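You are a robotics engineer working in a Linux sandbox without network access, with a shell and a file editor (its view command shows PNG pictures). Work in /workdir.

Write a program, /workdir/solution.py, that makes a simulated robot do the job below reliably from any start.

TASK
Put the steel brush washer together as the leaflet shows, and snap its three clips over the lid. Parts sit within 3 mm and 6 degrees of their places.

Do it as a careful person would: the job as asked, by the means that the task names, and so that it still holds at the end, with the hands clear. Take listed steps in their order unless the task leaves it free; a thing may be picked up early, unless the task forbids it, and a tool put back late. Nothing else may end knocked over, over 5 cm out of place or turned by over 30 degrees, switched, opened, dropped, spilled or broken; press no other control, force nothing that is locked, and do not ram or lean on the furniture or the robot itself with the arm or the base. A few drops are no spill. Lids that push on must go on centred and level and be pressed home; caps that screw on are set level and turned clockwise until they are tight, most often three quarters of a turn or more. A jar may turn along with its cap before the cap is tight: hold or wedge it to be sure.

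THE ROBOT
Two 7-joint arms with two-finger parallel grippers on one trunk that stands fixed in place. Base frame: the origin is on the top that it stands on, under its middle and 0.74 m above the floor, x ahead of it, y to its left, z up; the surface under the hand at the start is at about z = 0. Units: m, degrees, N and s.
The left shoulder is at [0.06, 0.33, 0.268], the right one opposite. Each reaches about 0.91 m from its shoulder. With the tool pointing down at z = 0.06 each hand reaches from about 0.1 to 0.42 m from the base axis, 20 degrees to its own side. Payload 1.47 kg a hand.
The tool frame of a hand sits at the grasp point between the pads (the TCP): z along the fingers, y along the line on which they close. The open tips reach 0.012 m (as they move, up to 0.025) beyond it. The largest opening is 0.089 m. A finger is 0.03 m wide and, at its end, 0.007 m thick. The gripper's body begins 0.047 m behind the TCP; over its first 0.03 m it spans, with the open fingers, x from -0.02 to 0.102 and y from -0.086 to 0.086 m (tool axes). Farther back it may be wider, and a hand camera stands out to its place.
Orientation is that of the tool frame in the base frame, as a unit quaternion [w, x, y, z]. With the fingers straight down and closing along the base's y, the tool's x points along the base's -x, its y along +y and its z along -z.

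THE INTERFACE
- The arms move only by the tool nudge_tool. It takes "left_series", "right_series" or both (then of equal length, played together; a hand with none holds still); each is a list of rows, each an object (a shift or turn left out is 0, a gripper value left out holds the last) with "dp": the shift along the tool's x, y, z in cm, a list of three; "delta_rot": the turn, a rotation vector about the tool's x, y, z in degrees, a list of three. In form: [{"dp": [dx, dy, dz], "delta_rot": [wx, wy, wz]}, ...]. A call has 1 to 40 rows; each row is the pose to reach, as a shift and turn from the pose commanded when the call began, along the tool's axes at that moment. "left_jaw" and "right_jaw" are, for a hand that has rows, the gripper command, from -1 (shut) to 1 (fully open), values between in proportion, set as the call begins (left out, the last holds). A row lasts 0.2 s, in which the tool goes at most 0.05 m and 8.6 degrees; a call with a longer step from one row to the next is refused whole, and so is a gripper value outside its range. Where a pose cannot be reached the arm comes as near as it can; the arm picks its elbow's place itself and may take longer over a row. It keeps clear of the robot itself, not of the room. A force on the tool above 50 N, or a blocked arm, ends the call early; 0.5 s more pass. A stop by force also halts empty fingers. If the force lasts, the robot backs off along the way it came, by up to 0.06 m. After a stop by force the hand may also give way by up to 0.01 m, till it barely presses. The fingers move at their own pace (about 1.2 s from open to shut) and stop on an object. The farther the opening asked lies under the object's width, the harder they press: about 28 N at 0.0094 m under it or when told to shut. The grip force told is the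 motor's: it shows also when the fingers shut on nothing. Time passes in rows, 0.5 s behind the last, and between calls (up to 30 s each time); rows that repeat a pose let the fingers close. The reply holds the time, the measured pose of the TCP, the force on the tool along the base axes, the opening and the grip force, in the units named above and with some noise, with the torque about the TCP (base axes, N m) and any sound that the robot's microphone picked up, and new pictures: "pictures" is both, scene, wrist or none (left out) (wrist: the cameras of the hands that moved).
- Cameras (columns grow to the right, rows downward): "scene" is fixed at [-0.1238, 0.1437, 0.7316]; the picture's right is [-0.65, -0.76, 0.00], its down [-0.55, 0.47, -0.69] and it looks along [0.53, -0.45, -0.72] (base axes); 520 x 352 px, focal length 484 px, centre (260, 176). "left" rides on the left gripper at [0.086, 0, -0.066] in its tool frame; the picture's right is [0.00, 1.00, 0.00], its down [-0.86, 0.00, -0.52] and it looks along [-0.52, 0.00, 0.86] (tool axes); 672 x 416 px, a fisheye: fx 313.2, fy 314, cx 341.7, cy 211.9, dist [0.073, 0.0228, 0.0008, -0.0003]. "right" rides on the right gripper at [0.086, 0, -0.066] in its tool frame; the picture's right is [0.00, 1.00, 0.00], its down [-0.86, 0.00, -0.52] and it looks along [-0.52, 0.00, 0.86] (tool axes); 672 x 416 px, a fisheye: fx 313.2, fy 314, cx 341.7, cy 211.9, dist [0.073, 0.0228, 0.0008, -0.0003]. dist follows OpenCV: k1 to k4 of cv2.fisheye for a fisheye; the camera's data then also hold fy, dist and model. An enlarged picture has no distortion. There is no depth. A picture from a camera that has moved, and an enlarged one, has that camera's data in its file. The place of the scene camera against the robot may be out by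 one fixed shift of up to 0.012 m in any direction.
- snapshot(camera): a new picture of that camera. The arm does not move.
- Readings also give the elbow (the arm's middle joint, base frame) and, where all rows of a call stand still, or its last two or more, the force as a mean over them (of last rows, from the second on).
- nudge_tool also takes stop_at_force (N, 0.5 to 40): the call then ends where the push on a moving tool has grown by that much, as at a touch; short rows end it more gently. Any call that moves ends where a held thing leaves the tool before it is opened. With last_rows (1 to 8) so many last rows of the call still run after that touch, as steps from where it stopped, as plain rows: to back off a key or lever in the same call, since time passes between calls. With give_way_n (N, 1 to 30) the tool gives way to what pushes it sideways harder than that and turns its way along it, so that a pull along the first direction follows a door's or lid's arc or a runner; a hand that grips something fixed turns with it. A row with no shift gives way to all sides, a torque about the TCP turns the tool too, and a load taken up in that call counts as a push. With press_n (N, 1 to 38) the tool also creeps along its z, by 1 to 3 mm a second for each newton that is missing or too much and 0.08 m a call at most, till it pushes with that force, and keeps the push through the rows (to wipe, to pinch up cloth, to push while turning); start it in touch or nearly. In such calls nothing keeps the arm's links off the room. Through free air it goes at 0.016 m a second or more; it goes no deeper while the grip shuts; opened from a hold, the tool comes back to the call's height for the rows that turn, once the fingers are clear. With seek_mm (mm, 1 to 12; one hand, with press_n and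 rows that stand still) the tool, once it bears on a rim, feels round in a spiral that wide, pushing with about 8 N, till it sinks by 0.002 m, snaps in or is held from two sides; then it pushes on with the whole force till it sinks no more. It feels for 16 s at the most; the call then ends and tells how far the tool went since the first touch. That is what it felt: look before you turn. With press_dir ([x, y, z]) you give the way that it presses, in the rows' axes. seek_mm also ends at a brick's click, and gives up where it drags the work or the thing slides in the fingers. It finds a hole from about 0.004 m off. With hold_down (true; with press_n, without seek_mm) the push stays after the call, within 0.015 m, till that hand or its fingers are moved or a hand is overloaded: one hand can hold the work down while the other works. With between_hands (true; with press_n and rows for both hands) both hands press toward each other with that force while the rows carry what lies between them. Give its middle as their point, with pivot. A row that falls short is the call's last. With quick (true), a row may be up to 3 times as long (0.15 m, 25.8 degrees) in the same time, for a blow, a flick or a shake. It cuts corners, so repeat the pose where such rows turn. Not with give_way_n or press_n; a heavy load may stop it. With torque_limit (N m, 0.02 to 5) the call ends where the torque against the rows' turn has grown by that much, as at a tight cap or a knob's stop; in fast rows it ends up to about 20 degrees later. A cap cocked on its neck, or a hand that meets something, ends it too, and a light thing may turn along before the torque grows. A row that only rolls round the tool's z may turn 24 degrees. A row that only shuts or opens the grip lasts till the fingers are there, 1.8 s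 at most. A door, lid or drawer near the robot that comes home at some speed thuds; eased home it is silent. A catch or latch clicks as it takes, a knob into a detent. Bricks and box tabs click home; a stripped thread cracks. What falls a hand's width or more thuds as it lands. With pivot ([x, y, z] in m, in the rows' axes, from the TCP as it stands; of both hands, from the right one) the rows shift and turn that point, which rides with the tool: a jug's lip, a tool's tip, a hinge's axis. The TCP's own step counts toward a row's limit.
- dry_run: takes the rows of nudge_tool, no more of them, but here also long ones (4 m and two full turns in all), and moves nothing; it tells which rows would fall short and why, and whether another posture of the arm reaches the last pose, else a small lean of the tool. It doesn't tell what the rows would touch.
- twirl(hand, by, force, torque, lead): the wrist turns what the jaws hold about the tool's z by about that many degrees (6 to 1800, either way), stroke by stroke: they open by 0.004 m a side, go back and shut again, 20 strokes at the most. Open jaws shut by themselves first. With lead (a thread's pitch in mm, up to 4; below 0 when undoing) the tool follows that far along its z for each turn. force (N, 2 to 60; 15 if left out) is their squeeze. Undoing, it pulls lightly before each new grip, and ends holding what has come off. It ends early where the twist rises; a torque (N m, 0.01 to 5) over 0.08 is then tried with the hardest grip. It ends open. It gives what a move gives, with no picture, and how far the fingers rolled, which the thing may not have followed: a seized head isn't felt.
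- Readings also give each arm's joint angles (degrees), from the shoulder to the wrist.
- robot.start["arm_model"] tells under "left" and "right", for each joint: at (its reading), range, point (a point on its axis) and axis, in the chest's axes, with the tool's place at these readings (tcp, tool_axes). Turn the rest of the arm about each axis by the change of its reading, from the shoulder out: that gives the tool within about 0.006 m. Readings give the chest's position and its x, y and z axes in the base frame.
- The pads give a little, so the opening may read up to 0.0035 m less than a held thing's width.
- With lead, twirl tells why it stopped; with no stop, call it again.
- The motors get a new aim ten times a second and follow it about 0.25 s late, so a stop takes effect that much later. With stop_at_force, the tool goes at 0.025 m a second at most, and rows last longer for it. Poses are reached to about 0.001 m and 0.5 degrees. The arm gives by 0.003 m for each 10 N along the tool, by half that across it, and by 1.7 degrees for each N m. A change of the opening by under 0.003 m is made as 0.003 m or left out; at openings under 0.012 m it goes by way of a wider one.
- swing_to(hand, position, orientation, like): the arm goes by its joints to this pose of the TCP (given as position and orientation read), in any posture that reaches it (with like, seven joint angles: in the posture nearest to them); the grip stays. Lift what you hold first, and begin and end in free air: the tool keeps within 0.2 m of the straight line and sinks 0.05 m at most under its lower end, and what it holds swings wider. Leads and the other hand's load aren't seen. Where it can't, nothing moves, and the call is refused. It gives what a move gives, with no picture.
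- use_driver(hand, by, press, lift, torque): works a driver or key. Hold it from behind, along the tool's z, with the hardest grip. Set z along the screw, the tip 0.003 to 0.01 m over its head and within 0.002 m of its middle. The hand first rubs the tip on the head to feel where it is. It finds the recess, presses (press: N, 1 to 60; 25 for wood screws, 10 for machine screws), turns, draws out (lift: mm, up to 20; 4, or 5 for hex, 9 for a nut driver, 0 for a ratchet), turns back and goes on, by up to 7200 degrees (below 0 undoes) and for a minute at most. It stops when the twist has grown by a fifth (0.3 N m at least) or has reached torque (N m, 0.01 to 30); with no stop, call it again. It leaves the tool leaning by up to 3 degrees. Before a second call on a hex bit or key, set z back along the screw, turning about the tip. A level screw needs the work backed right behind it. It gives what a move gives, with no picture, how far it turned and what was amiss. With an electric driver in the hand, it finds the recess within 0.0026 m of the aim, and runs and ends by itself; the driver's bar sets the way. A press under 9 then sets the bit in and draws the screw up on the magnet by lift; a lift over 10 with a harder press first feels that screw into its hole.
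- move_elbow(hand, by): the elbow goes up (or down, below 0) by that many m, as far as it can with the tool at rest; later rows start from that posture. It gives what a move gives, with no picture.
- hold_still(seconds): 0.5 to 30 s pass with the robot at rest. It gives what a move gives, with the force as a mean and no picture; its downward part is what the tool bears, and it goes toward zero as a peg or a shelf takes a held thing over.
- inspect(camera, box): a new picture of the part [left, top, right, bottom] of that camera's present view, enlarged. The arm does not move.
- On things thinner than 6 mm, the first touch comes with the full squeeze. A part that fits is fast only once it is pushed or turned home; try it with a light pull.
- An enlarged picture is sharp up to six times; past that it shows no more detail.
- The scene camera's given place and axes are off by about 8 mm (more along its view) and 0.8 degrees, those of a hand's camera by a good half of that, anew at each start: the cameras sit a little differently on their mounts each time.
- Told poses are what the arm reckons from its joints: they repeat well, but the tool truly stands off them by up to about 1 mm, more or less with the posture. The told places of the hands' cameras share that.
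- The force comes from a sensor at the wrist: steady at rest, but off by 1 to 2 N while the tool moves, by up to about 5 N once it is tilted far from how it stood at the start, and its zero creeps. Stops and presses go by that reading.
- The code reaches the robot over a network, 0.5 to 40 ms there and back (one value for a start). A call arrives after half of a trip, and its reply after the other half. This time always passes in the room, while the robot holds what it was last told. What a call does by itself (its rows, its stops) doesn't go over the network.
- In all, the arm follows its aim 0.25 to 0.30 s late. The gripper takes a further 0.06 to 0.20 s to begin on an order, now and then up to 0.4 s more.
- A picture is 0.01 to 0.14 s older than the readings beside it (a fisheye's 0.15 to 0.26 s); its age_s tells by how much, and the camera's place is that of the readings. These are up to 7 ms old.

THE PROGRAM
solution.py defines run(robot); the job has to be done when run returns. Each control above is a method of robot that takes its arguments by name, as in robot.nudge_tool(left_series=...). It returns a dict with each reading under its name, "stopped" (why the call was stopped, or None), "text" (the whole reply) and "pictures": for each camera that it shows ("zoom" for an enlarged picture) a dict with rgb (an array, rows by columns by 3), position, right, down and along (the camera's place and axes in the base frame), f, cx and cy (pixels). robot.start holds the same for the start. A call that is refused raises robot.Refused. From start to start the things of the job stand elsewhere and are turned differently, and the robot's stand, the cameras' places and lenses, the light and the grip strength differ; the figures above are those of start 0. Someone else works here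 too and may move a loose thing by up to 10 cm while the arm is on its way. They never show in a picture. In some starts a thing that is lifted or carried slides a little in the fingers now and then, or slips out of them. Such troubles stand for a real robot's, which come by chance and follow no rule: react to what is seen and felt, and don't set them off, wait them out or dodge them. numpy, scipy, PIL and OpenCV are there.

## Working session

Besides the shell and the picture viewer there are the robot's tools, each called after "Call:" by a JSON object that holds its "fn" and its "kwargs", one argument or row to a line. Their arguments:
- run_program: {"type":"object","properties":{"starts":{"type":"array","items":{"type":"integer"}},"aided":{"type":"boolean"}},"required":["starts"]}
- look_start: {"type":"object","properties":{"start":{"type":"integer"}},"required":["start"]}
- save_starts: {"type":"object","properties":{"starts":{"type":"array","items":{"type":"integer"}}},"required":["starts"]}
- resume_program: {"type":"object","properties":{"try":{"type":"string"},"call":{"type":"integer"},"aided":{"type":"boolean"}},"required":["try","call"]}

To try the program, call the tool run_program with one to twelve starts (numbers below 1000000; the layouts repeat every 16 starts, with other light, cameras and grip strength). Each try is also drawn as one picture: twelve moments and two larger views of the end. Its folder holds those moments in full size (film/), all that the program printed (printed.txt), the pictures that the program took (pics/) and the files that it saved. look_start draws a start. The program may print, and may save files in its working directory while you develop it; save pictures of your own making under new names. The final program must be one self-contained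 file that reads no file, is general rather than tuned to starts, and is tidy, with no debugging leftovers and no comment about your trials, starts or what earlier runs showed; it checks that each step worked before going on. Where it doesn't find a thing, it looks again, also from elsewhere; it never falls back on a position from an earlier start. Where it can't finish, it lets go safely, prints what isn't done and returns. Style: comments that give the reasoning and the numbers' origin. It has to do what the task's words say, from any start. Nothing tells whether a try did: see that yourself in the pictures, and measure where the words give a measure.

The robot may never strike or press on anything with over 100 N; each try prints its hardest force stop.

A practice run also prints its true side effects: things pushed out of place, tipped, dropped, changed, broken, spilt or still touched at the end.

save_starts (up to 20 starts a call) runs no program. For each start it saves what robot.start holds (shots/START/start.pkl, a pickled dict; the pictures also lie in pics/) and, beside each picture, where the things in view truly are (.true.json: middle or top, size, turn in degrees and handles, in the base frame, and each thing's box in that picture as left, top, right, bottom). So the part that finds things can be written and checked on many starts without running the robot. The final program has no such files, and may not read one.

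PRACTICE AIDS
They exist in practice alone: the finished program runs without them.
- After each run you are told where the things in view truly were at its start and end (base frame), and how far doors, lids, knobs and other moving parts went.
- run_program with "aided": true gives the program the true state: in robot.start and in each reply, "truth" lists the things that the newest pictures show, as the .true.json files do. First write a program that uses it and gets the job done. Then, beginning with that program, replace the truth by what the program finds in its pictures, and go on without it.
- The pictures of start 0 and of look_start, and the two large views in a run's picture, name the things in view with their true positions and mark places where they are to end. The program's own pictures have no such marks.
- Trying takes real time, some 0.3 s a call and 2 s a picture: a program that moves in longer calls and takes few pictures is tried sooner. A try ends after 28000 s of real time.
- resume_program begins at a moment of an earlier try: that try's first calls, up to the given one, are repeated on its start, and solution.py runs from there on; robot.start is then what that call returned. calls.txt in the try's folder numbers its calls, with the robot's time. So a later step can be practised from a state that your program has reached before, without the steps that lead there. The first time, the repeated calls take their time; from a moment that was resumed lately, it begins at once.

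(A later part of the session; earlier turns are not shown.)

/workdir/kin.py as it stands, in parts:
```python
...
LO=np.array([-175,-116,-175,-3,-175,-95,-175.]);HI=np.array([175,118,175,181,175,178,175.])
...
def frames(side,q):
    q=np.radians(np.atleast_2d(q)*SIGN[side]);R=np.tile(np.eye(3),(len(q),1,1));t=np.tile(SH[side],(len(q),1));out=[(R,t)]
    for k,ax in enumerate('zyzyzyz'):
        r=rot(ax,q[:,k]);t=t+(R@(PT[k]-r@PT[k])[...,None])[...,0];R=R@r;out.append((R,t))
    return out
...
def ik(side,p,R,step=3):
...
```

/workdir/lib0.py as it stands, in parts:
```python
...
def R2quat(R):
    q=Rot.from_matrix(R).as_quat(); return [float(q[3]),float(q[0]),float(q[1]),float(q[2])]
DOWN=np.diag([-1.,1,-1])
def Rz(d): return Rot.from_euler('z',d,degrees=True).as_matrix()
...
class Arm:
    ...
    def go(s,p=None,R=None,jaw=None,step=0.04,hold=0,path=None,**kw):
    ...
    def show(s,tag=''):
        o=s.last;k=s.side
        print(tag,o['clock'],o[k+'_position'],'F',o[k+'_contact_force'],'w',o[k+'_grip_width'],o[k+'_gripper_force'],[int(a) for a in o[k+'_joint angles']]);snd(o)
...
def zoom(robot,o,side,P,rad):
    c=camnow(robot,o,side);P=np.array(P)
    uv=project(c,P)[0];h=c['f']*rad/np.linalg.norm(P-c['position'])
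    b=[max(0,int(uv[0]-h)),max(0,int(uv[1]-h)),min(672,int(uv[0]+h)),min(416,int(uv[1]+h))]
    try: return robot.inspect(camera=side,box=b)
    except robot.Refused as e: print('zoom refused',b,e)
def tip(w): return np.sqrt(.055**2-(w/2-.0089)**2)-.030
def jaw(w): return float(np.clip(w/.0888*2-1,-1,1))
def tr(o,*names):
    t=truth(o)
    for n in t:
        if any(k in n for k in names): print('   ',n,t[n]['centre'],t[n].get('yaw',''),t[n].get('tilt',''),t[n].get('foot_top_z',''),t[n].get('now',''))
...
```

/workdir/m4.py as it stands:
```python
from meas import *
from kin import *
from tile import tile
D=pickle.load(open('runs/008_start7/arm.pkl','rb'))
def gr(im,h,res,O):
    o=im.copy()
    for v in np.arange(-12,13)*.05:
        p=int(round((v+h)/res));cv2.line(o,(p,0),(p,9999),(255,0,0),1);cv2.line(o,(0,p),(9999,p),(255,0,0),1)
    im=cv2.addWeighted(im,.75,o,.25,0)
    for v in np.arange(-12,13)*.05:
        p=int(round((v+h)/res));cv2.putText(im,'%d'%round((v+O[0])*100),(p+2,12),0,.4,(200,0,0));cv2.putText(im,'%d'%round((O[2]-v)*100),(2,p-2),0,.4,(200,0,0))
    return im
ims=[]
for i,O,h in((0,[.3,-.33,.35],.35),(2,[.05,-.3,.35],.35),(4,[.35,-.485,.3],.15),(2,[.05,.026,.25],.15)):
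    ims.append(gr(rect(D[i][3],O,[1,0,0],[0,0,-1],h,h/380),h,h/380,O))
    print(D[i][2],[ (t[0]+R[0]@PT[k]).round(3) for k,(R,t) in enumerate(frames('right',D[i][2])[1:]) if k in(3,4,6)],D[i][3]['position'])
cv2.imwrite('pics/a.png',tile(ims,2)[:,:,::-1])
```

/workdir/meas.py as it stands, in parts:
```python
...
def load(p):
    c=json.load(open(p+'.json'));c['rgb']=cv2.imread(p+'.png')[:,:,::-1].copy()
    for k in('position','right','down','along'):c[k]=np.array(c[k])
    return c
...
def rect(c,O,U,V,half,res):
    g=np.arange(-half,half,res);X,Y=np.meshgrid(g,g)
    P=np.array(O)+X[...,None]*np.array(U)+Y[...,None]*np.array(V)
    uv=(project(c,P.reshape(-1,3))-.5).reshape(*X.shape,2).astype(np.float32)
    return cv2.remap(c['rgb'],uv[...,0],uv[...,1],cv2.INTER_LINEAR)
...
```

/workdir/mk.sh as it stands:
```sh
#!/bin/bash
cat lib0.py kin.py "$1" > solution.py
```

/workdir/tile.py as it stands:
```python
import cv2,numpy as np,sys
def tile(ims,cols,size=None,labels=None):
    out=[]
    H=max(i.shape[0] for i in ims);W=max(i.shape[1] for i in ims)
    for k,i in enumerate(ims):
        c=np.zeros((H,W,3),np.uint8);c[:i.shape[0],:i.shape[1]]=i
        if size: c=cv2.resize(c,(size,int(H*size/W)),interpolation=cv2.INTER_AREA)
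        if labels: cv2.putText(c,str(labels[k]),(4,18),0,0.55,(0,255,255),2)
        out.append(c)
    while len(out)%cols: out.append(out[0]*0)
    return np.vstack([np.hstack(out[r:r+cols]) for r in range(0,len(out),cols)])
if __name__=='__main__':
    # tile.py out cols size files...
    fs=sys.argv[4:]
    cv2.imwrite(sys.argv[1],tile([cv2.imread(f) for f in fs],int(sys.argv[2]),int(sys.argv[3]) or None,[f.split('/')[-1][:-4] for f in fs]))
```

View /workdir/pics/a.png

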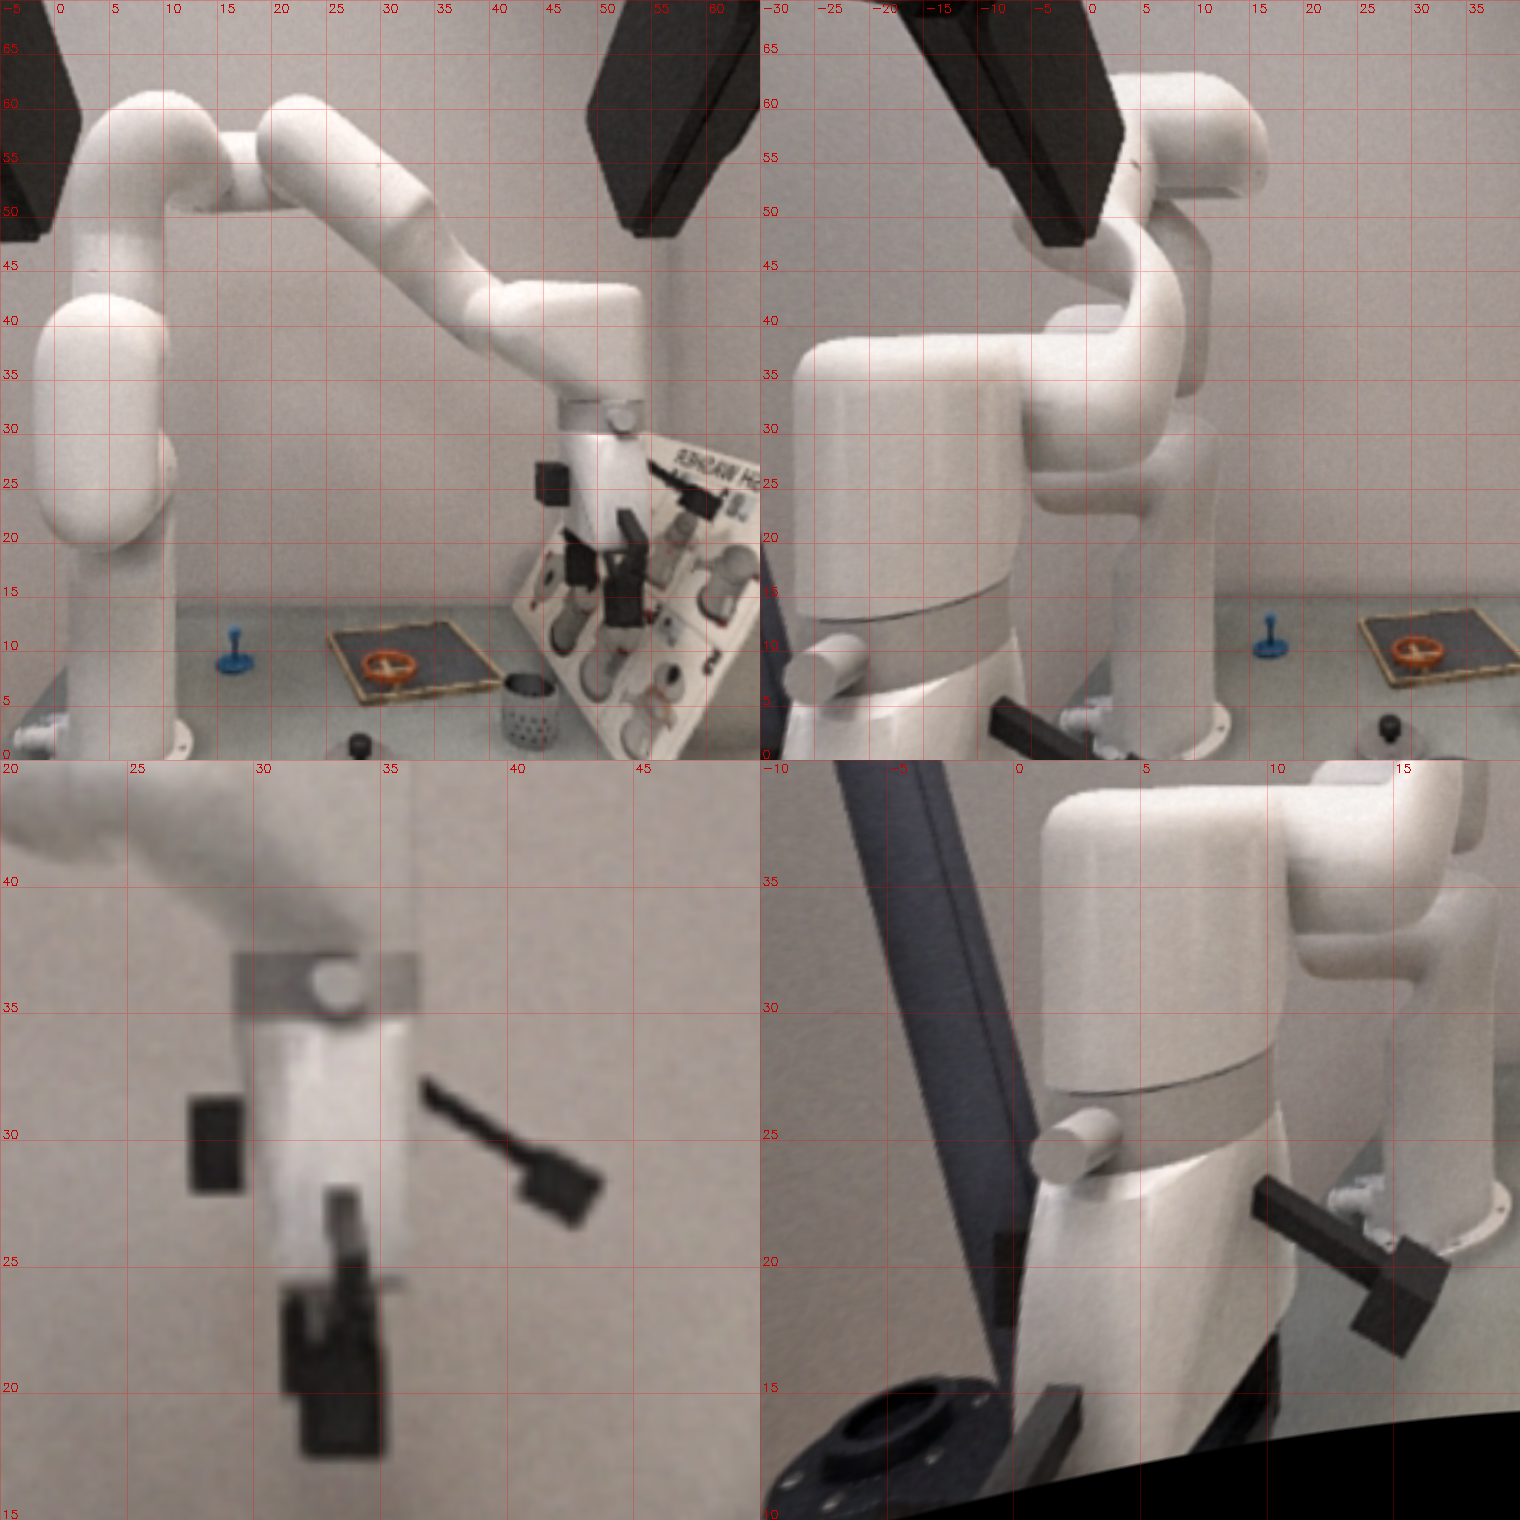

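```bash
cd /workdir
cat > m5.py <<'E'
from meas import *
from tile import tile
import pickle
D=pickle.load(open('runs/008_start7/arm.pkl','rb'))
from m4 import gr
ims=[]
for i,O,h in((0,[-.1,0,.35],.4),(8,[-.1,0,.35],.4)):
    ims.append(gr(rect(D[i][3],O,[1,0,0],[0,0,-1],h,h/250),h,h/250,O))
for s in (2,0,7,4):
    d=pickle.load(open(f'shots/{s}/start.pkl','rb'))
    O=[.35,-.35,0];h=.4
    im=rect(d['pictures']['right'],O,[1,0,0],[0,-1,0],h,h/250)
    ims.append(gr(im,h,h/250,[O[0],0,O[1]]))
cv2.imwrite('pics/a.png',tile(ims,3)[:,:,::-1])
E
python3 m5.py >/dev/null
```

```text
(no output)
```

View /workdir/pics/a.png

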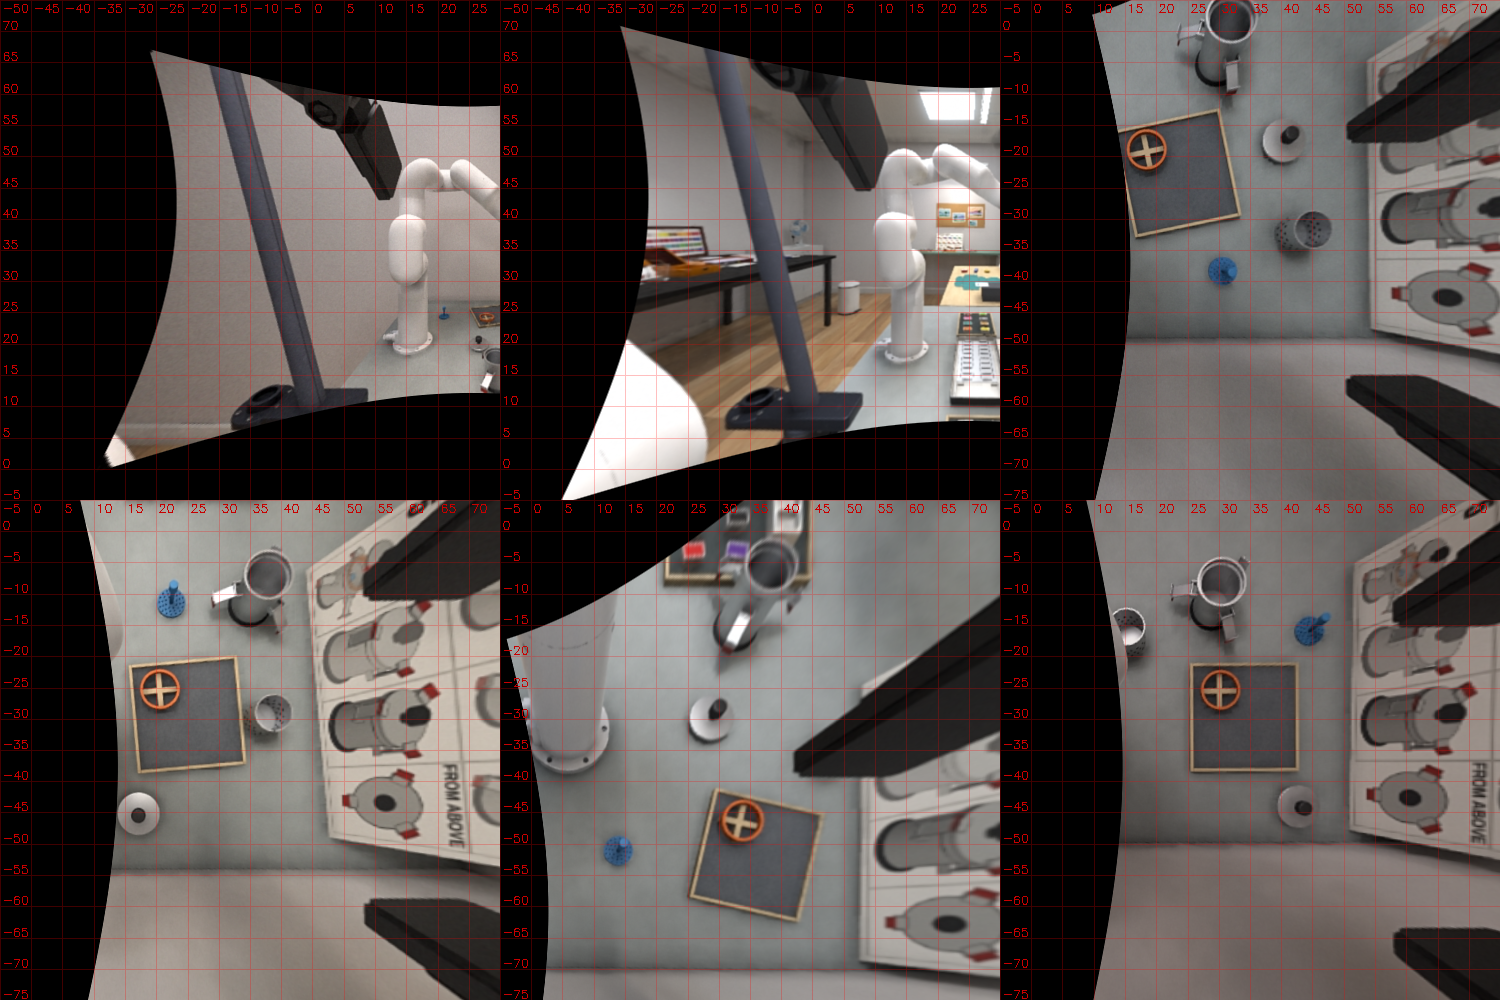

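```bash
cd /workdir
cat >> kin.py <<'E'
CAPS=[(0,(0,0,-.25),(0,0,0),.055),
(2,(0,.07,-.01),(0,.07,.10),.05),(2,(0,.03,.13),(0,0,.21),.045),(3,(0,0,.25),(.0525,0,.293),.05),
(4,(.0525,-.06,.293),(-.025,-.055,.365),.048),(4,(-.025,0,.38),(-.025,0,.5),.043),
(5,(-.025,-.02,.55),(-.025,-.04,.6355),.04),(6,(-.025,.01,.6355),(-.101,0,.6355),.043),(6,(-.101,0,.68),(-.101,0,.73),.045)]
def balls(side,q):
    F=frames(side,q);P=[];r=[];L=[]
    for k,a,b,rad in CAPS:
        a,b=np.array(a),np.array(b)
        for s in np.linspace(0,1,int(np.linalg.norm(a-b)/.045)+2):
            P.append(F[k][1]+F[k][0]@(a+(b-a)*s));r.append(rad);L.append(k)
    return np.stack(P,1),np.array(r),np.array(L)
def best(side,p,R,wall,q0=None):
    Q=ik(side,np.array(p),R);P,r,L=balls(side,Q)
    cl=(P[...,1]-r-wall).min(1)
    A,B=L<=2,L>=5
    sc=(np.linalg.norm(P[:,A,None]-P[:,None,B],axis=-1)-r[A,None]-r[B]).min((1,2))
    lim=np.minimum(Q-LO,HI-Q).min(1)
    el=P[:,L==4,2].min(1)
    cost=np.maximum(.05-cl,0)*100+np.maximum(.04-sc,0)*100+np.maximum(12-lim,0)*.2-el*5+abs(Q[:,2])*.005
    if q0 is not None: cost+=abs(Q-q0).sum(1)*.002
    k=cost.argmin();print('best',Q[k].round(),cl[k].round(3),sc[k].round(3));return Q[k]
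def swing(A,p,R,wall=-.5):
    q=best(A.side,p,R,wall,np.array(A.last[A.side+'_joint angles']))
    o=A.r.swing_to(hand=A.side,position=[float(a) for a in p],orientation=R2quat(R),like=q.tolist());A.last=o;A.p=np.array(p,float);A.R=R;A.show('swung');return o
def trim(A,p):
    for i in range(2):
        e=np.array(p)-A.last[A.side+'_position']
        if np.linalg.norm(e)>.0003: A.go(A.p+e,hold=1)
    return A.last
E
cat > e7.py <<'E'
def run(robot):
    A=Arm(robot,'right');A.show()
    pot=np.array([0.2923,-0.0587])
    b=np.array([0.182,-0.202]);R=Rz(150)@DOWN
    A.go(jaw=jaw(.012),hold=5)
    swing(A,[*b,0.12],R)
    o=A.go([*b,0.06],R);trim(A,[*b,.06]);A.show()
    o=A.go(A.p+[0,0,-.0202],R,stop_at_force=8,pictures='wrist');A.show()
    zoom(robot,o,'right',[*b,0.02],0.04)
    for w in (.024,.028,.034):
        o=A.go(jaw=jaw(w),hold=6,pictures='wrist');A.show('open');tr(o,'ring')
        zoom(robot,o,'right',[*b,0.02],0.04)
    o=A.go([*b,0.11],R,pictures='wrist');A.show('lift');tr(o,'ring')
    zoom(robot,o,'right',[*b,0.085],0.04)
    o=swing(A,[*pot,0.11],R)
    A.go([*pot,0.095],R);trim(A,[*pot,.095]);o=A.go(pictures='wrist');A.show('over');tr(o,'ring')
    zoom(robot,o,'right',[*pot,0.07],0.045)
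    o=A.go(A.p-[0,0,0.015],R,stop_at_force=6,pictures='wrist');A.show('in');tr(o,'ring')
    zoom(robot,o,'right',[*pot,0.07],0.045)
    o=A.go(jaw=jaw(.012),hold=6)
    o=A.go([*pot,0.13],R,pictures='wrist');A.show('up');tr(o,'ring','bask','scrub')
    zoom(robot,o,'right',[*pot,0.07],0.045)
E
./mk.sh e7.py; sed -n 16,22p runs/006_start2/calls.txt
```

```text
16 36.7 s nudge_tool
17 37.5 s nudge_tool
18 39.8 s nudge_tool
19 40.8 s nudge_tool
20 43.2 s nudge_tool
21 47.0 s nudge_tool
22 49.0 s nudge_tool
```

Call:
{"fn": "resume_program", "kwargs": {
  "try": "006_start2",
  "call": 19,
  "aided": true
}}

```text
start 2: the program ran to its end; ended at 72 s after 26 calls; force stops 0; side effects: none; picture: runs/009_start2/film.png
truly, at the start (base frame, m): steel brush washer middle [0.295, -0.057, 0.033], turned 134.0 degrees; sieve basket middle [0.409, -0.327, 0.025], turned 80.0 degrees; blue scrubber middle [0.301, -0.386, 0.023], turned -131.0 degrees; orange sealing ring middle [0.182, -0.202, 0.018], turned -79.0 degrees; brush washer lid middle [0.395, -0.183, 0.015], turned -161.0 degrees; first toggle clip middle [0.332, -0.021, 0.033], turned to 115.0 degrees (shut 0.0, open 115.0); third toggle clip middle [0.305, -0.112, 0.033], turned to 115.0 degrees (shut 0.0, open 115.0); second toggle clip middle [0.24, -0.043, 0.033], turned to 115.0 degrees (shut 0.0, open 115.0); draining tray middle [0.229, -0.233, 0.007], turned -79.0 degrees; brush washer leaflet middle [0.626, -0.266, 0.133], turned -89.0 degrees; violet watercolour pan middle [0.307, 0.127, 0.012], turned -96.0 degrees; three well mixing dish middle [0.377, 0.197, 0.014], turned -90.0 degrees; black watercolour pan middle [0.307, 0.176, 0.012], turned -87.0 degrees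; scarlet watercolour pan middle [0.243, 0.127, 0.012], turned -85.0 degrees; large pan tray middle [0.315, 0.197, 0.005], turned -90.0 degrees; sky watercolour pan middle [0.243, 0.173, 0.012], turned -96.0 degrees
truly, at the end (base frame, m): steel brush washer middle [0.294, -0.057, 0.033], turned 134.0 degrees; sieve basket middle [0.291, -0.06, 0.031], turned 81.0 degrees; blue scrubber middle [0.292, -0.06, 0.033], turned -129.0 degrees; orange sealing ring middle [0.291, -0.059, 0.064], turned -78.0 degrees; brush washer lid middle [0.395, -0.183, 0.015], turned -161.0 degrees; third toggle clip middle [0.305, -0.112, 0.033], turned to 115.0 degrees (shut 0.0, open 115.0); first toggle clip middle [0.331, -0.021, 0.033], turned to 115.0 degrees (shut 0.0, open 115.0); second toggle clip middle [0.239, -0.044, 0.033], turned to 115.0 degrees (shut 0.0, open 115.0); violet watercolour pan middle [0.307, 0.127, 0.012], turned -96.0 degrees; draining tray middle [0.229, -0.233, 0.007], turned -79.0 degrees; scarlet watercolour pan middle [0.243, 0.127, 0.012], turned -85.0 degrees; black watercolour pan middle [0.307, 0.176, 0.012], turned -87.0 degrees; sky watercolour pan middle [0.243, 0.173, 0.012], turned -96.0 degrees; large pan tray middle [0.315, 0.197, 0.005], turned -90.0 degrees; three well mixing dish middle [0.377, 0.197, 0.014], turned -90.0 degrees; maroon watercolour pan middle [0.307, 0.221, 0.012], turned -92.0 degrees
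truly, parts that move: first toggle clip turns from 0 (shut) to 115 (open) degrees: 115 at the start, 115 to 115 on the way, 115 at the end; third toggle clip turns from 0 (shut) to 115 (open) degrees: 115 at the start, 115 to 115 on the way, 115 at the end; second toggle clip turns from 0 (shut) to 115 (open) degrees: 115 at the start, 115 to 115 on the way, 115 at the end
 40.8 [0.2915, -0.0588, 0.1402] F [-0.1, 0.2, -0.2] w 0.0073 0.1 [-25, -44, 69, 144, 47, 63, 147]
best [   2.  -23.   34.  155. -162.  -45. -129.] 0.1 0.039
swung 49.0 [0.1818, -0.2025, 0.12] F [0.0, 0.0, -0.1] w 0.0119 0.0 [4, -21, 32, 155, -163, -45, -126]
 51.9 [0.1813, -0.2021, 0.0599] F [0.0, -0.3, 0.0] w 0.0119 0.0 [1, -10, 39, 158, -167, -30, -120]
 53.3 [0.1819, -0.2022, 0.0401] F [0.0, -0.1, 0.1] w 0.0119 0.0 [0, -4, 43, 158, -172, -25, -113]
open 55.7 [0.1819, -0.2022, 0.0401] F [0.0, -0.2, 0.0] w 0.024 0.0 [0, -4, 43, 158, -172, -25, -113]
    orange sealing ring [0.182, -0.202, 0.018] -79.0 0 [0.014, 0.021] 
open 57.7 [0.1819, -0.2022, 0.04] F [0.0, -0.1, 0.0] w 0.0281 0.1 [0, -4, 43, 158, -172, -25, -113]
    orange sealing ring [0.181, -0.202, 0.018] -78.0 0 [0.014, 0.021] 
open 60.1 [0.1819, -0.2022, 0.04] F [0.0, 0.0, 0.0] w 0.0335 0.1 [0, -4, 43, 158, -172, -25, -113]
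    orange sealing ring [0.181, -0.202, 0.018] -78.0 0 [0.015, 0.022] 
lift 61.1 [0.1824, -0.202, 0.1095] F [0.1, -0.2, -0.2] w 0.0335 0.1 [1, -21, 34, 156, -162, -42, -128]
    orange sealing ring [0.181, -0.202, 0.088] -78.0 0 [0.084, 0.091] 
best [  86.   21.  -45.  118. -161.  -48. -120.] 0.115 0.232
swung 63.5 [0.2934, -0.0586, 0.11] F [0.0, -0.2, -0.2] w 0.0335 0.0 [83, 20, -41, 117, -162, -48, -118]
over 67.0 [0.2914, -0.0591, 0.095] F [0.1, -0.1, -0.2] w 0.0335 0.0 [82, 21, -40, 119, -161, -46, -119]
    orange sealing ring [0.291, -0.059, 0.073] -78.0 0 [0.069, 0.076] 
STOP stopped in row 1 (right hand): the force on the tool changed by as much as was asked; the commanded pose now l
in 68.4 [0.2914, -0.0588, 0.0857] F [0.2, 0.1, -0.3] w 0.0335 0.1 [81, 22, -39, 119, -160, -44, -120]
    orange sealing ring [0.291, -0.059, 0.064] -78.0 0 [0.061, 0.068] 
up 72.0 [0.2927, -0.059, 0.1311] F [0.1, -0.1, -0.2] w 0.0119 0.1 [84, 17, -42, 116, -164, -50, -115]
    sieve basket [0.291, -0.06, 0.031] 81.0 0 [0.006, 0.056] 
    blue scrubber [0.292, -0.06, 0.033] -129.0 0 [0.01, 0.055] 
    orange sealing ring [0.291, -0.059, 0.064] -78.0 0 [0.06, 0.067]
```

```bash
cd /workdir; d=$(ls -d runs/* | tail -1); echo $d; head -12 $d/printed.txt; python3 tile.py pics/a.png 4 480 $d/pics/*zoom.png; tail -3 $d/calls.txt
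```

```text
runs/009_start2
 40.8 [0.2915, -0.0588, 0.1402] F [-0.1, 0.2, -0.2] w 0.0073 0.1 [-25, -44, 69, 144, 47, 63, 147]
best [   2.  -23.   34.  155. -162.  -45. -129.] 0.1 0.039
swung 49.0 [0.1818, -0.2025, 0.12] F [0.0, 0.0, -0.1] w 0.0119 0.0 [4, -21, 32, 155, -163, -45, -126]
 51.9 [0.1813, -0.2021, 0.0599] F [0.0, -0.3, 0.0] w 0.0119 0.0 [1, -10, 39, 158, -167, -30, -120]
 53.3 [0.1819, -0.2022, 0.0401] F [0.0, -0.1, 0.1] w 0.0119 0.0 [0, -4, 43, 158, -172, -25, -113]
open 55.7 [0.1819, -0.2022, 0.0401] F [0.0, -0.2, 0.0] w 0.024 0.0 [0, -4, 43, 158, -172, -25, -113]
    orange sealing ring [0.182, -0.202, 0.018] -79.0 0 [0.014, 0.021] 
open 57.7 [0.1819, -0.2022, 0.04] F [0.0, -0.1, 0.0] w 0.0281 0.1 [0, -4, 43, 158, -172, -25, -113]
    orange sealing ring [0.181, -0.202, 0.018] -78.0 0 [0.014, 0.021] 
open 60.1 [0.1819, -0.2022, 0.04] F [0.0, 0.0, 0.0] w 0.0335 0.1 [0, -4, 43, 158, -172, -25, -113]
    orange sealing ring [0.181, -0.202, 0.018] -78.0 0 [0.015, 0.022] 
lift 61.1 [0.1824, -0.202, 0.1095] F [0.1, -0.2, -0.2] w 0.0335 0.1 [1, -21, 34, 156, -162, -42, -128]
43 71.0 s nudge_tool
44 72.0 s nudge_tool
45 72.0 s inspect
```

View /workdir/pics/a.png

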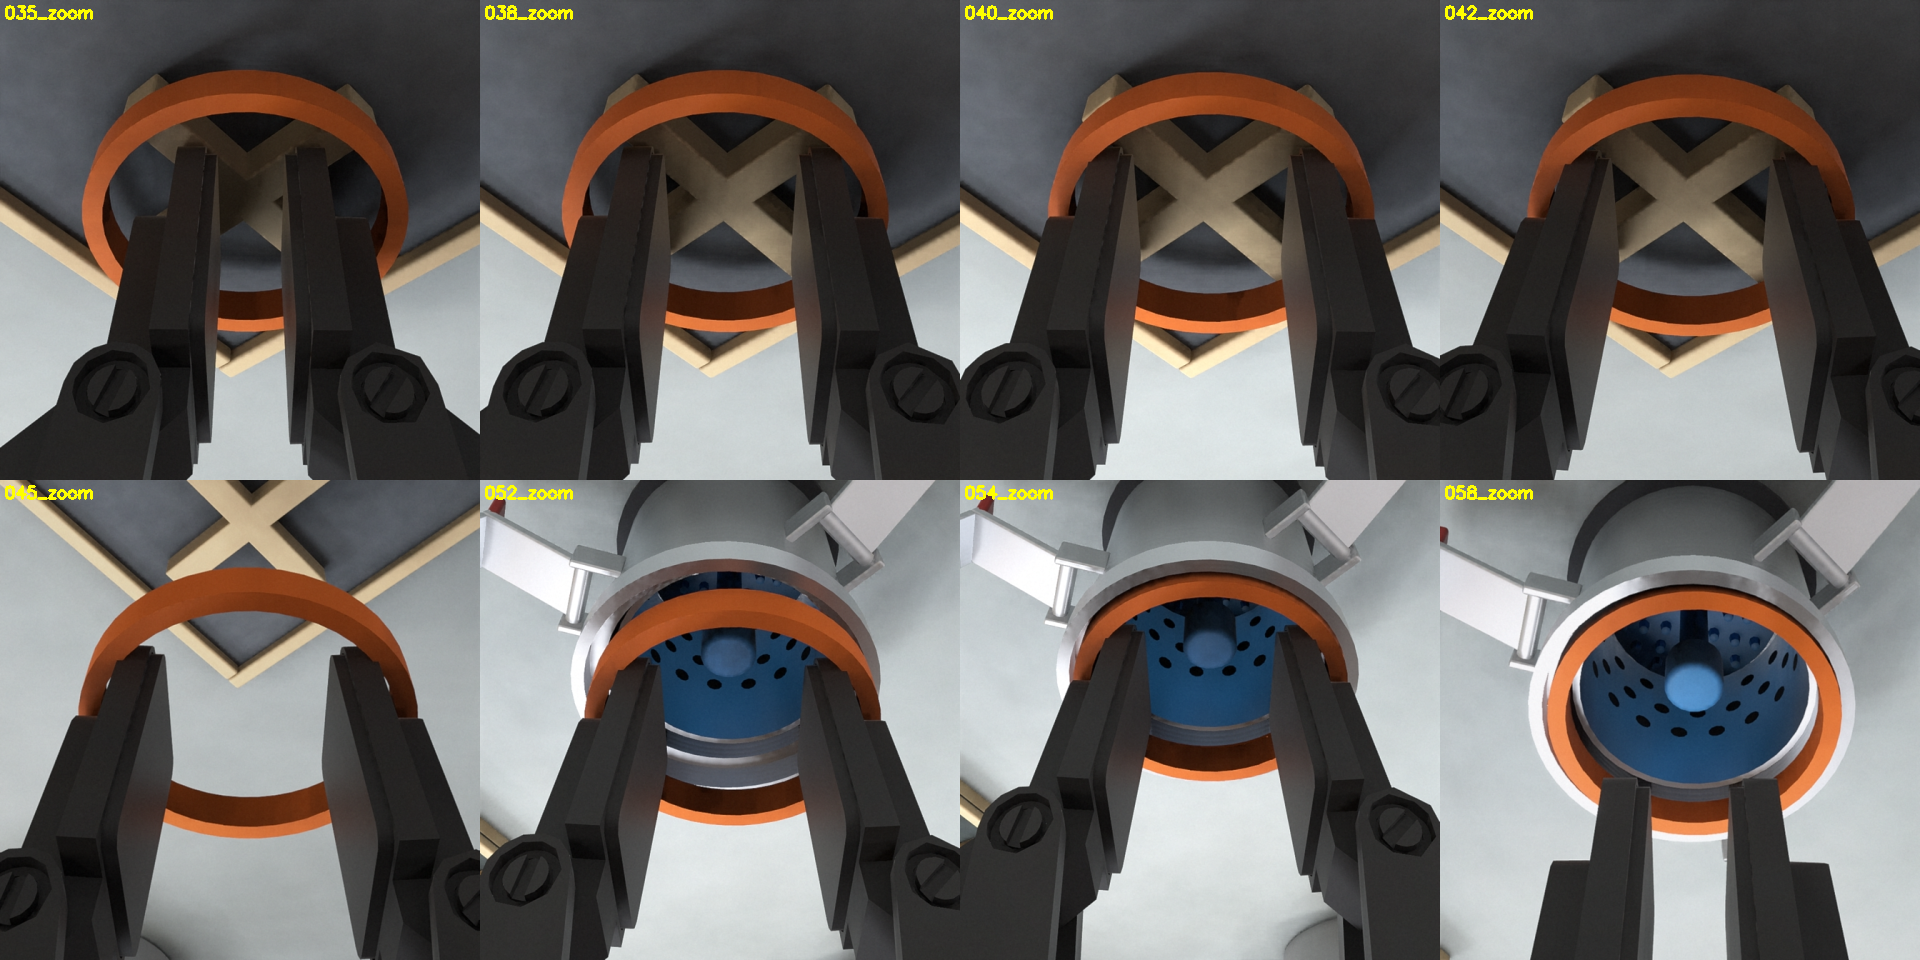

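```bash
cd /workdir
cat > e8.py <<'E'
EZ=np.array([0,0,1.])
def lifter(pot,az,s,flip,w=.045,g=25,psi=45,D=.014):
    a,g,psi=np.radians([az,g,psi]);er=np.array([np.cos(a),np.sin(a),0]);et=s*np.cross(EZ,er)
    nh=et*np.cos(psi)+er*np.sin(psi);n=nh*np.cos(g)+EZ*np.sin(g);z=nh*np.sin(g)-EZ*np.cos(g);y=flip*n
    R=np.stack([np.cross(y,z),y,z],1);al=er*np.cos(psi)-et*np.sin(psi)
    def at(r,h,back=0): return np.array([*pot,0])+er*r+EZ*h-et*(.0075+back)+al*.015+n*w/2-z*(tip(w)-D)
    return R,at
def run(robot):
    A=Arm(robot,'right');A.show()
    pot=np.array([0.2915,-0.059]);R=A.R
    A.go(jaw=jaw(.05),hold=5)
    A.go([*pot,.093]);trim(A,[*pot,.093])
    o=A.go(press_n=25,hold=12,pictures='wrist');A.show('press');tr(o,'ring')
    o=A.go([*pot,.14],R,pictures='wrist');A.show('up');tr(o,'ring')
    b=np.array([0.395,-0.183]);R=Rz(90)@DOWN
    swing(A,[*b,0.12],R);A.go([*b,.037]);trim(A,[*b,.037])
    o=A.go(jaw=-1,hold=6,pictures='wrist');A.show('grip');tr(o,'lid')
    o=A.go([*b,.12],pictures='wrist',hold=4);A.show('lift');tr(o,'lid')
    A.go([*pot,.12]);A.go([*pot,.108]);trim(A,[*pot,.108]);o=A.go(pictures='wrist');tr(o,'lid')
    zoom(robot,o,'right',[*pot,0.07],0.05)
    o=A.go(A.p-[0,0,0.02],stop_at_force=4,pictures='wrist');A.show('in');tr(o,'lid','ring')
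    o=A.go(press_n=30,hold=12,pictures='wrist');A.show('press');tr(o,'lid','ring')
    o=A.go(A.p+[0,0,0.001],jaw=jaw(.045),hold=6);A.show()
    o=A.go([*pot,.16],R,pictures='wrist');A.show('up');tr(o,'ring','lid','steel')
    R,at=lifter(pot,163.9,1,1)
    print(R.round(2))
    swing(A,at(.052,.11,.012),R)
    A.go(at(.052,.032,.012));trim(A,at(.052,.032,.012));o=A.go(pictures='both');A.show('beside');tr(o,'second')
    o=A.go(at(.052,.032),step=.005,pictures='wrist');A.show('under');tr(o,'second','steel')
    for r,h in((.055,.04),(.057,.049),(.053,.057),(.049,.061),(.046,.063),(.044,.064)):
        o=A.go(at(r,h),step=.004,pictures='both',hold=3);A.show('lift');tr(o,'second','steel')
    o=A.go(at(.05,.064,.012),step=.005,hold=8,pictures='both');A.show('off');tr(o,'second','steel')
E
./mk.sh e8.py
```

```text
(no output)
```

Call:
{"fn": "resume_program", "kwargs": {
  "try": "009_start2",
  "call": 44,
  "aided": true
}}

```text
start 2: the program crashed; ended at 101 s after 20 calls; force stops 0; side effects: none; picture: runs/010_start2/film.png
truly, at the start (base frame, m): steel brush washer middle [0.295, -0.057, 0.033], turned 134.0 degrees; sieve basket middle [0.409, -0.327, 0.025], turned 80.0 degrees; blue scrubber middle [0.301, -0.386, 0.023], turned -131.0 degrees; orange sealing ring middle [0.182, -0.202, 0.018], turned -79.0 degrees; brush washer lid middle [0.395, -0.183, 0.015], turned -161.0 degrees; first toggle clip middle [0.332, -0.021, 0.033], turned to 115.0 degrees (shut 0.0, open 115.0); third toggle clip middle [0.305, -0.112, 0.033], turned to 115.0 degrees (shut 0.0, open 115.0); second toggle clip middle [0.24, -0.043, 0.033], turned to 115.0 degrees (shut 0.0, open 115.0); draining tray middle [0.229, -0.233, 0.007],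 turned -79.0 degrees; brush washer leaflet middle [0.626, -0.266, 0.133], turned -89.0 degrees; violet watercolour pan middle [0.307, 0.127, 0.012], turned -96.0 degrees; three well mixing dish middle [0.377, 0.197, 0.014], turned -90.0 degrees; black watercolour pan middle [0.307, 0.176, 0.012], turned -87.0 degrees; scarlet watercolour pan middle [0.243, 0.127, 0.012], turned -85.0 degrees; large pan tray middle [0.315, 0.197, 0.005], turned -90.0 degrees; sky watercolour pan middle [0.243, 0.173, 0.012], turned -96.0 degrees
truly, at the end (base frame, m): steel brush washer middle [0.294, -0.056, 0.033], turned 134.0 degrees; sieve basket middle [0.292, -0.059, 0.031], turned 81.0 degrees; blue scrubber middle [0.292, -0.059, 0.033], turned -129.0 degrees; orange sealing ring middle [0.291, -0.059, 0.064], turned -78.0 degrees; brush washer lid middle [0.291, -0.059, 0.075], turned -161.0 degrees; second toggle clip middle [0.239, -0.044, 0.033], turned to 115.0 degrees (shut 0.0, open 115.0); third toggle clip middle [0.305, -0.112, 0.033], turned to 115.0 degrees (shut 0.0, open 115.0); first toggle clip middle [0.332, -0.02, 0.033], turned to 115.0 degrees (shut 0.0, open 115.0); violet watercolour pan middle [0.307, 0.127, 0.012], turned -96.0 degrees; draining tray middle [0.229, -0.233, 0.007], turned -79.0 degrees; scarlet watercolour pan middle [0.243, 0.127, 0.012], turned -85.0 degrees; black watercolour pan middle [0.307, 0.176, 0.012], turned -87.0 degrees; sky watercolour pan middle [0.243, 0.173, 0.012], turned -96.0 degrees; large pan tray middle [0.315, 0.197, 0.005], turned -90.0 degrees; three well mixing dish middle [0.377, 0.197, 0.014], turned -90.0 degrees; maroon watercolour pan middle [0.307, 0.221, 0.012], turned -92.0 degrees
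truly, parts that move: first toggle clip turns from 0 (shut) to 115 (open) degrees: 115 at the start, 115 to 115 on the way, 115 at the end; third toggle clip turns from 0 (shut) to 115 (open) degrees: 115 at the start, 115 to 115 on the way, 115 at the end; second toggle clip turns from 0 (shut) to 115 (open) degrees: 115 at the start, 115 to 115 on the way, 115 at the end
-42.  116. -162.  -50.  -84.] 0.115 0.235
swung 81.8 [0.3952, -0.1836, 0.1198] F [-0.1, -0.2, -0.1] w 0.05 0.2 [58, 21, -43, 115, -161, -50, -84]
grip 87.7 [0.3953, -0.1829, 0.0375] F [0.1, -0.2, 0.1] w 0.0216 27.9 [51, 29, -36, 118, -153, -40, -92]
    brush washer lid [0.394, -0.183, 0.015] -161.0 0 [0.0, 0.03] 
lift 89.7 [0.3951, -0.1831, 0.1201] F [0.1, -0.1, -0.6] w 0.0216 28.2 [58, 20, -42, 115, -162, -50, -84]
    brush washer lid [0.394, -0.183, 0.098] -161.0 0 [0.083, 0.113] 
    brush washer lid [0.291, -0.06, 0.086] -161.0 0 [0.071, 0.101] 
STOP stopped in row 1 (right hand): the force on the tool changed by as much as was asked; the commanded pose now l
in 94.4 [0.2916, -0.0586, 0.0973] F [-0.3, -0.3, 0.3] w 0.0216 28.0 [79, 20, -37, 118, -163, -46, -57]
    orange sealing ring [0.291, -0.059, 0.064] -78.0 0 [0.06, 0.067] 
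    brush washer lid [0.291, -0.059, 0.075] -161.0 0 [0.06, 0.09] 
STOP None
press 97.6 [0.2923, -0.0582, 0.0959] F [-4.0, -4.4, 28.8] w 0.0216 27.7 [79, 20, -36, 118, -162, -46, -58]
    orange sealing ring [0.291, -0.059, 0.063] -78.0 0 [0.06, 0.067] 
    brush washer lid [0.291, -0.059, 0.075] -161.0 0 [0.06, 0.09] 
 100.1 [0.2925, -0.0583, 0.0887] F [0.6, 1.3, 8.9] w 0.0513 0.6 [78, 21, -36, 119, -162, -44, -58]
up 101.1 [0.2905, -0.0594, 0.1478] F [-0.1, 0.0, -0.1] w 0.0435 0.1 [82, 15, -38, 115, -168, -52, -52]
    steel brush washer [0.294, -0.056, 0.033] 134.0 0 [0.0, 0.066] 
    orange sealing ring [0.291, -0.059, 0.064] -78.0 0 [0.06, 0.067] 
    brush washer lid [0.291, -0.059, 0.075] -161.0 0 [0.06, 0.09] 
[[ 0.48 -0.79 -0.37]
 [-0.88 -0.44 -0.2 ]
 [ 0.    0.42 -0.91]]
best [  66.   33.  -17.   99. -162.  -74.  -78.] 0.115 0.249
Traceback (most recent call last):
  File "solution.py", line 168, in run
    swing(A,at(.052,.11,.012),R)
    ~~~~~^^^^^^^^^^^^^^^^^^^^^^^
  File "solution.py", line 136, in swing
    o=A.r.swing_to(hand=A.side,position=[float(a) for a in p],orientation=R2quat(R),like=q.tolist());A.last=o;A.p=np.array(p,float);A.R=R;A.show('swung');return o
Refused: it found no way there; nothing moved
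```

```bash
cd /workdir; d=$(ls -d runs/* | tail -1); echo $d; head -22 $d/printed.txt; R=($d/pics/*right.png); python3 tile.py pics/a.png 4 480 ${R[@]: -12}; tail -3 $d/calls.txt
```

```text
runs/010_start2
 72.0 [0.2928, -0.0589, 0.131] F [0.1, -0.1, -0.2] w 0.0119 0.1 [84, 17, -42, 116, -164, -50, -115]
STOP None
press 79.5 [0.293, -0.0586, 0.09] F [-2.8, -2.4, 24.5] w 0.0529 7.5 [80, 22, -38, 118, -160, -45, -119]
    orange sealing ring [0.291, -0.059, 0.063] -78.0 0 [0.06, 0.067] 
STOP stopped in row 2 (right hand): the held thing left the tool; the commanded pose is now the measured one
up 80.3 [0.2903, -0.0604, 0.1289] F [-0.1, -0.2, -0.1] w 0.05 0.1 [83, 16, -40, 117, -165, -50, -114]
    orange sealing ring [0.291, -0.059, 0.064] -78.0 0 [0.06, 0.067] 
best [  58.   21.  -42.  116. -162.  -50.  -84.] 0.115 0.235
swung 81.8 [0.3952, -0.1836, 0.1198] F [-0.1, -0.2, -0.1] w 0.05 0.2 [58, 21, -43, 115, -161, -50, -84]
grip 87.7 [0.3953, -0.1829, 0.0375] F [0.1, -0.2, 0.1] w 0.0216 27.9 [51, 29, -36, 118, -153, -40, -92]
    brush washer lid [0.394, -0.183, 0.015] -161.0 0 [0.0, 0.03] 
lift 89.7 [0.3951, -0.1831, 0.1201] F [0.1, -0.1, -0.6] w 0.0216 28.2 [58, 20, -42, 115, -162, -50, -84]
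    brush washer lid [0.394, -0.183, 0.098] -161.0 0 [0.083, 0.113] 
    brush washer lid [0.291, -0.06, 0.086] -161.0 0 [0.071, 0.101] 
STOP stopped in row 1 (right hand): the force on the tool changed by as much as was asked; the commanded pose now l
in 94.4 [0.2916, -0.0586, 0.0973] F [-0.3, -0.3, 0.3] w 0.0216 28.0 [79, 20, -37, 118, -163, -46, -57]
    orange sealing ring [0.291, -0.059, 0.064] -78.0 0 [0.06, 0.067] 
    brush washer lid [0.291, -0.059, 0.075] -161.0 0 [0.06, 0.09] 
STOP None
press 97.6 [0.2923, -0.0582, 0.0959] F [-4.0, -4.4, 28.8] w 0.0216 27.7 [79, 20, -36, 118, -162, -46, -58]
    orange sealing ring [0.291, -0.059, 0.063] -78.0 0 [0.06, 0.067] 
    brush washer lid [0.291, -0.059, 0.075] -161.0 0 [0.06, 0.09] 
61 97.6 s nudge_tool
62 100.1 s nudge_tool
63 101.1 s nudge_toolTraceback (most recent call last):
  File "/workdir/tile.py", line 15, in <module>
    cv2.imwrite(sys.argv[1],tile([cv2.imread(f) for f in fs],int(sys.argv[2]),int(sys.argv[3]) or None,[f.split('/')[-1][:-4] for f in fs]))
                            ~~~~^^^^^^^^^^^^^^^^^^^^^^^^^^^^^^^^^^^^^^^^^^^^^^^^^^^^^^^^^^^^^^^^^^^^^^^^^^^^^^^^^^^^^^^^^^^^^^^^^^^^^^^^^^^
  File "/workdir/tile.py", line 4, in tile
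    H=max(i.shape[0] for i in ims);W=max(i.shape[1] for i in ims)
ValueError: max() iterable argument is empty
```

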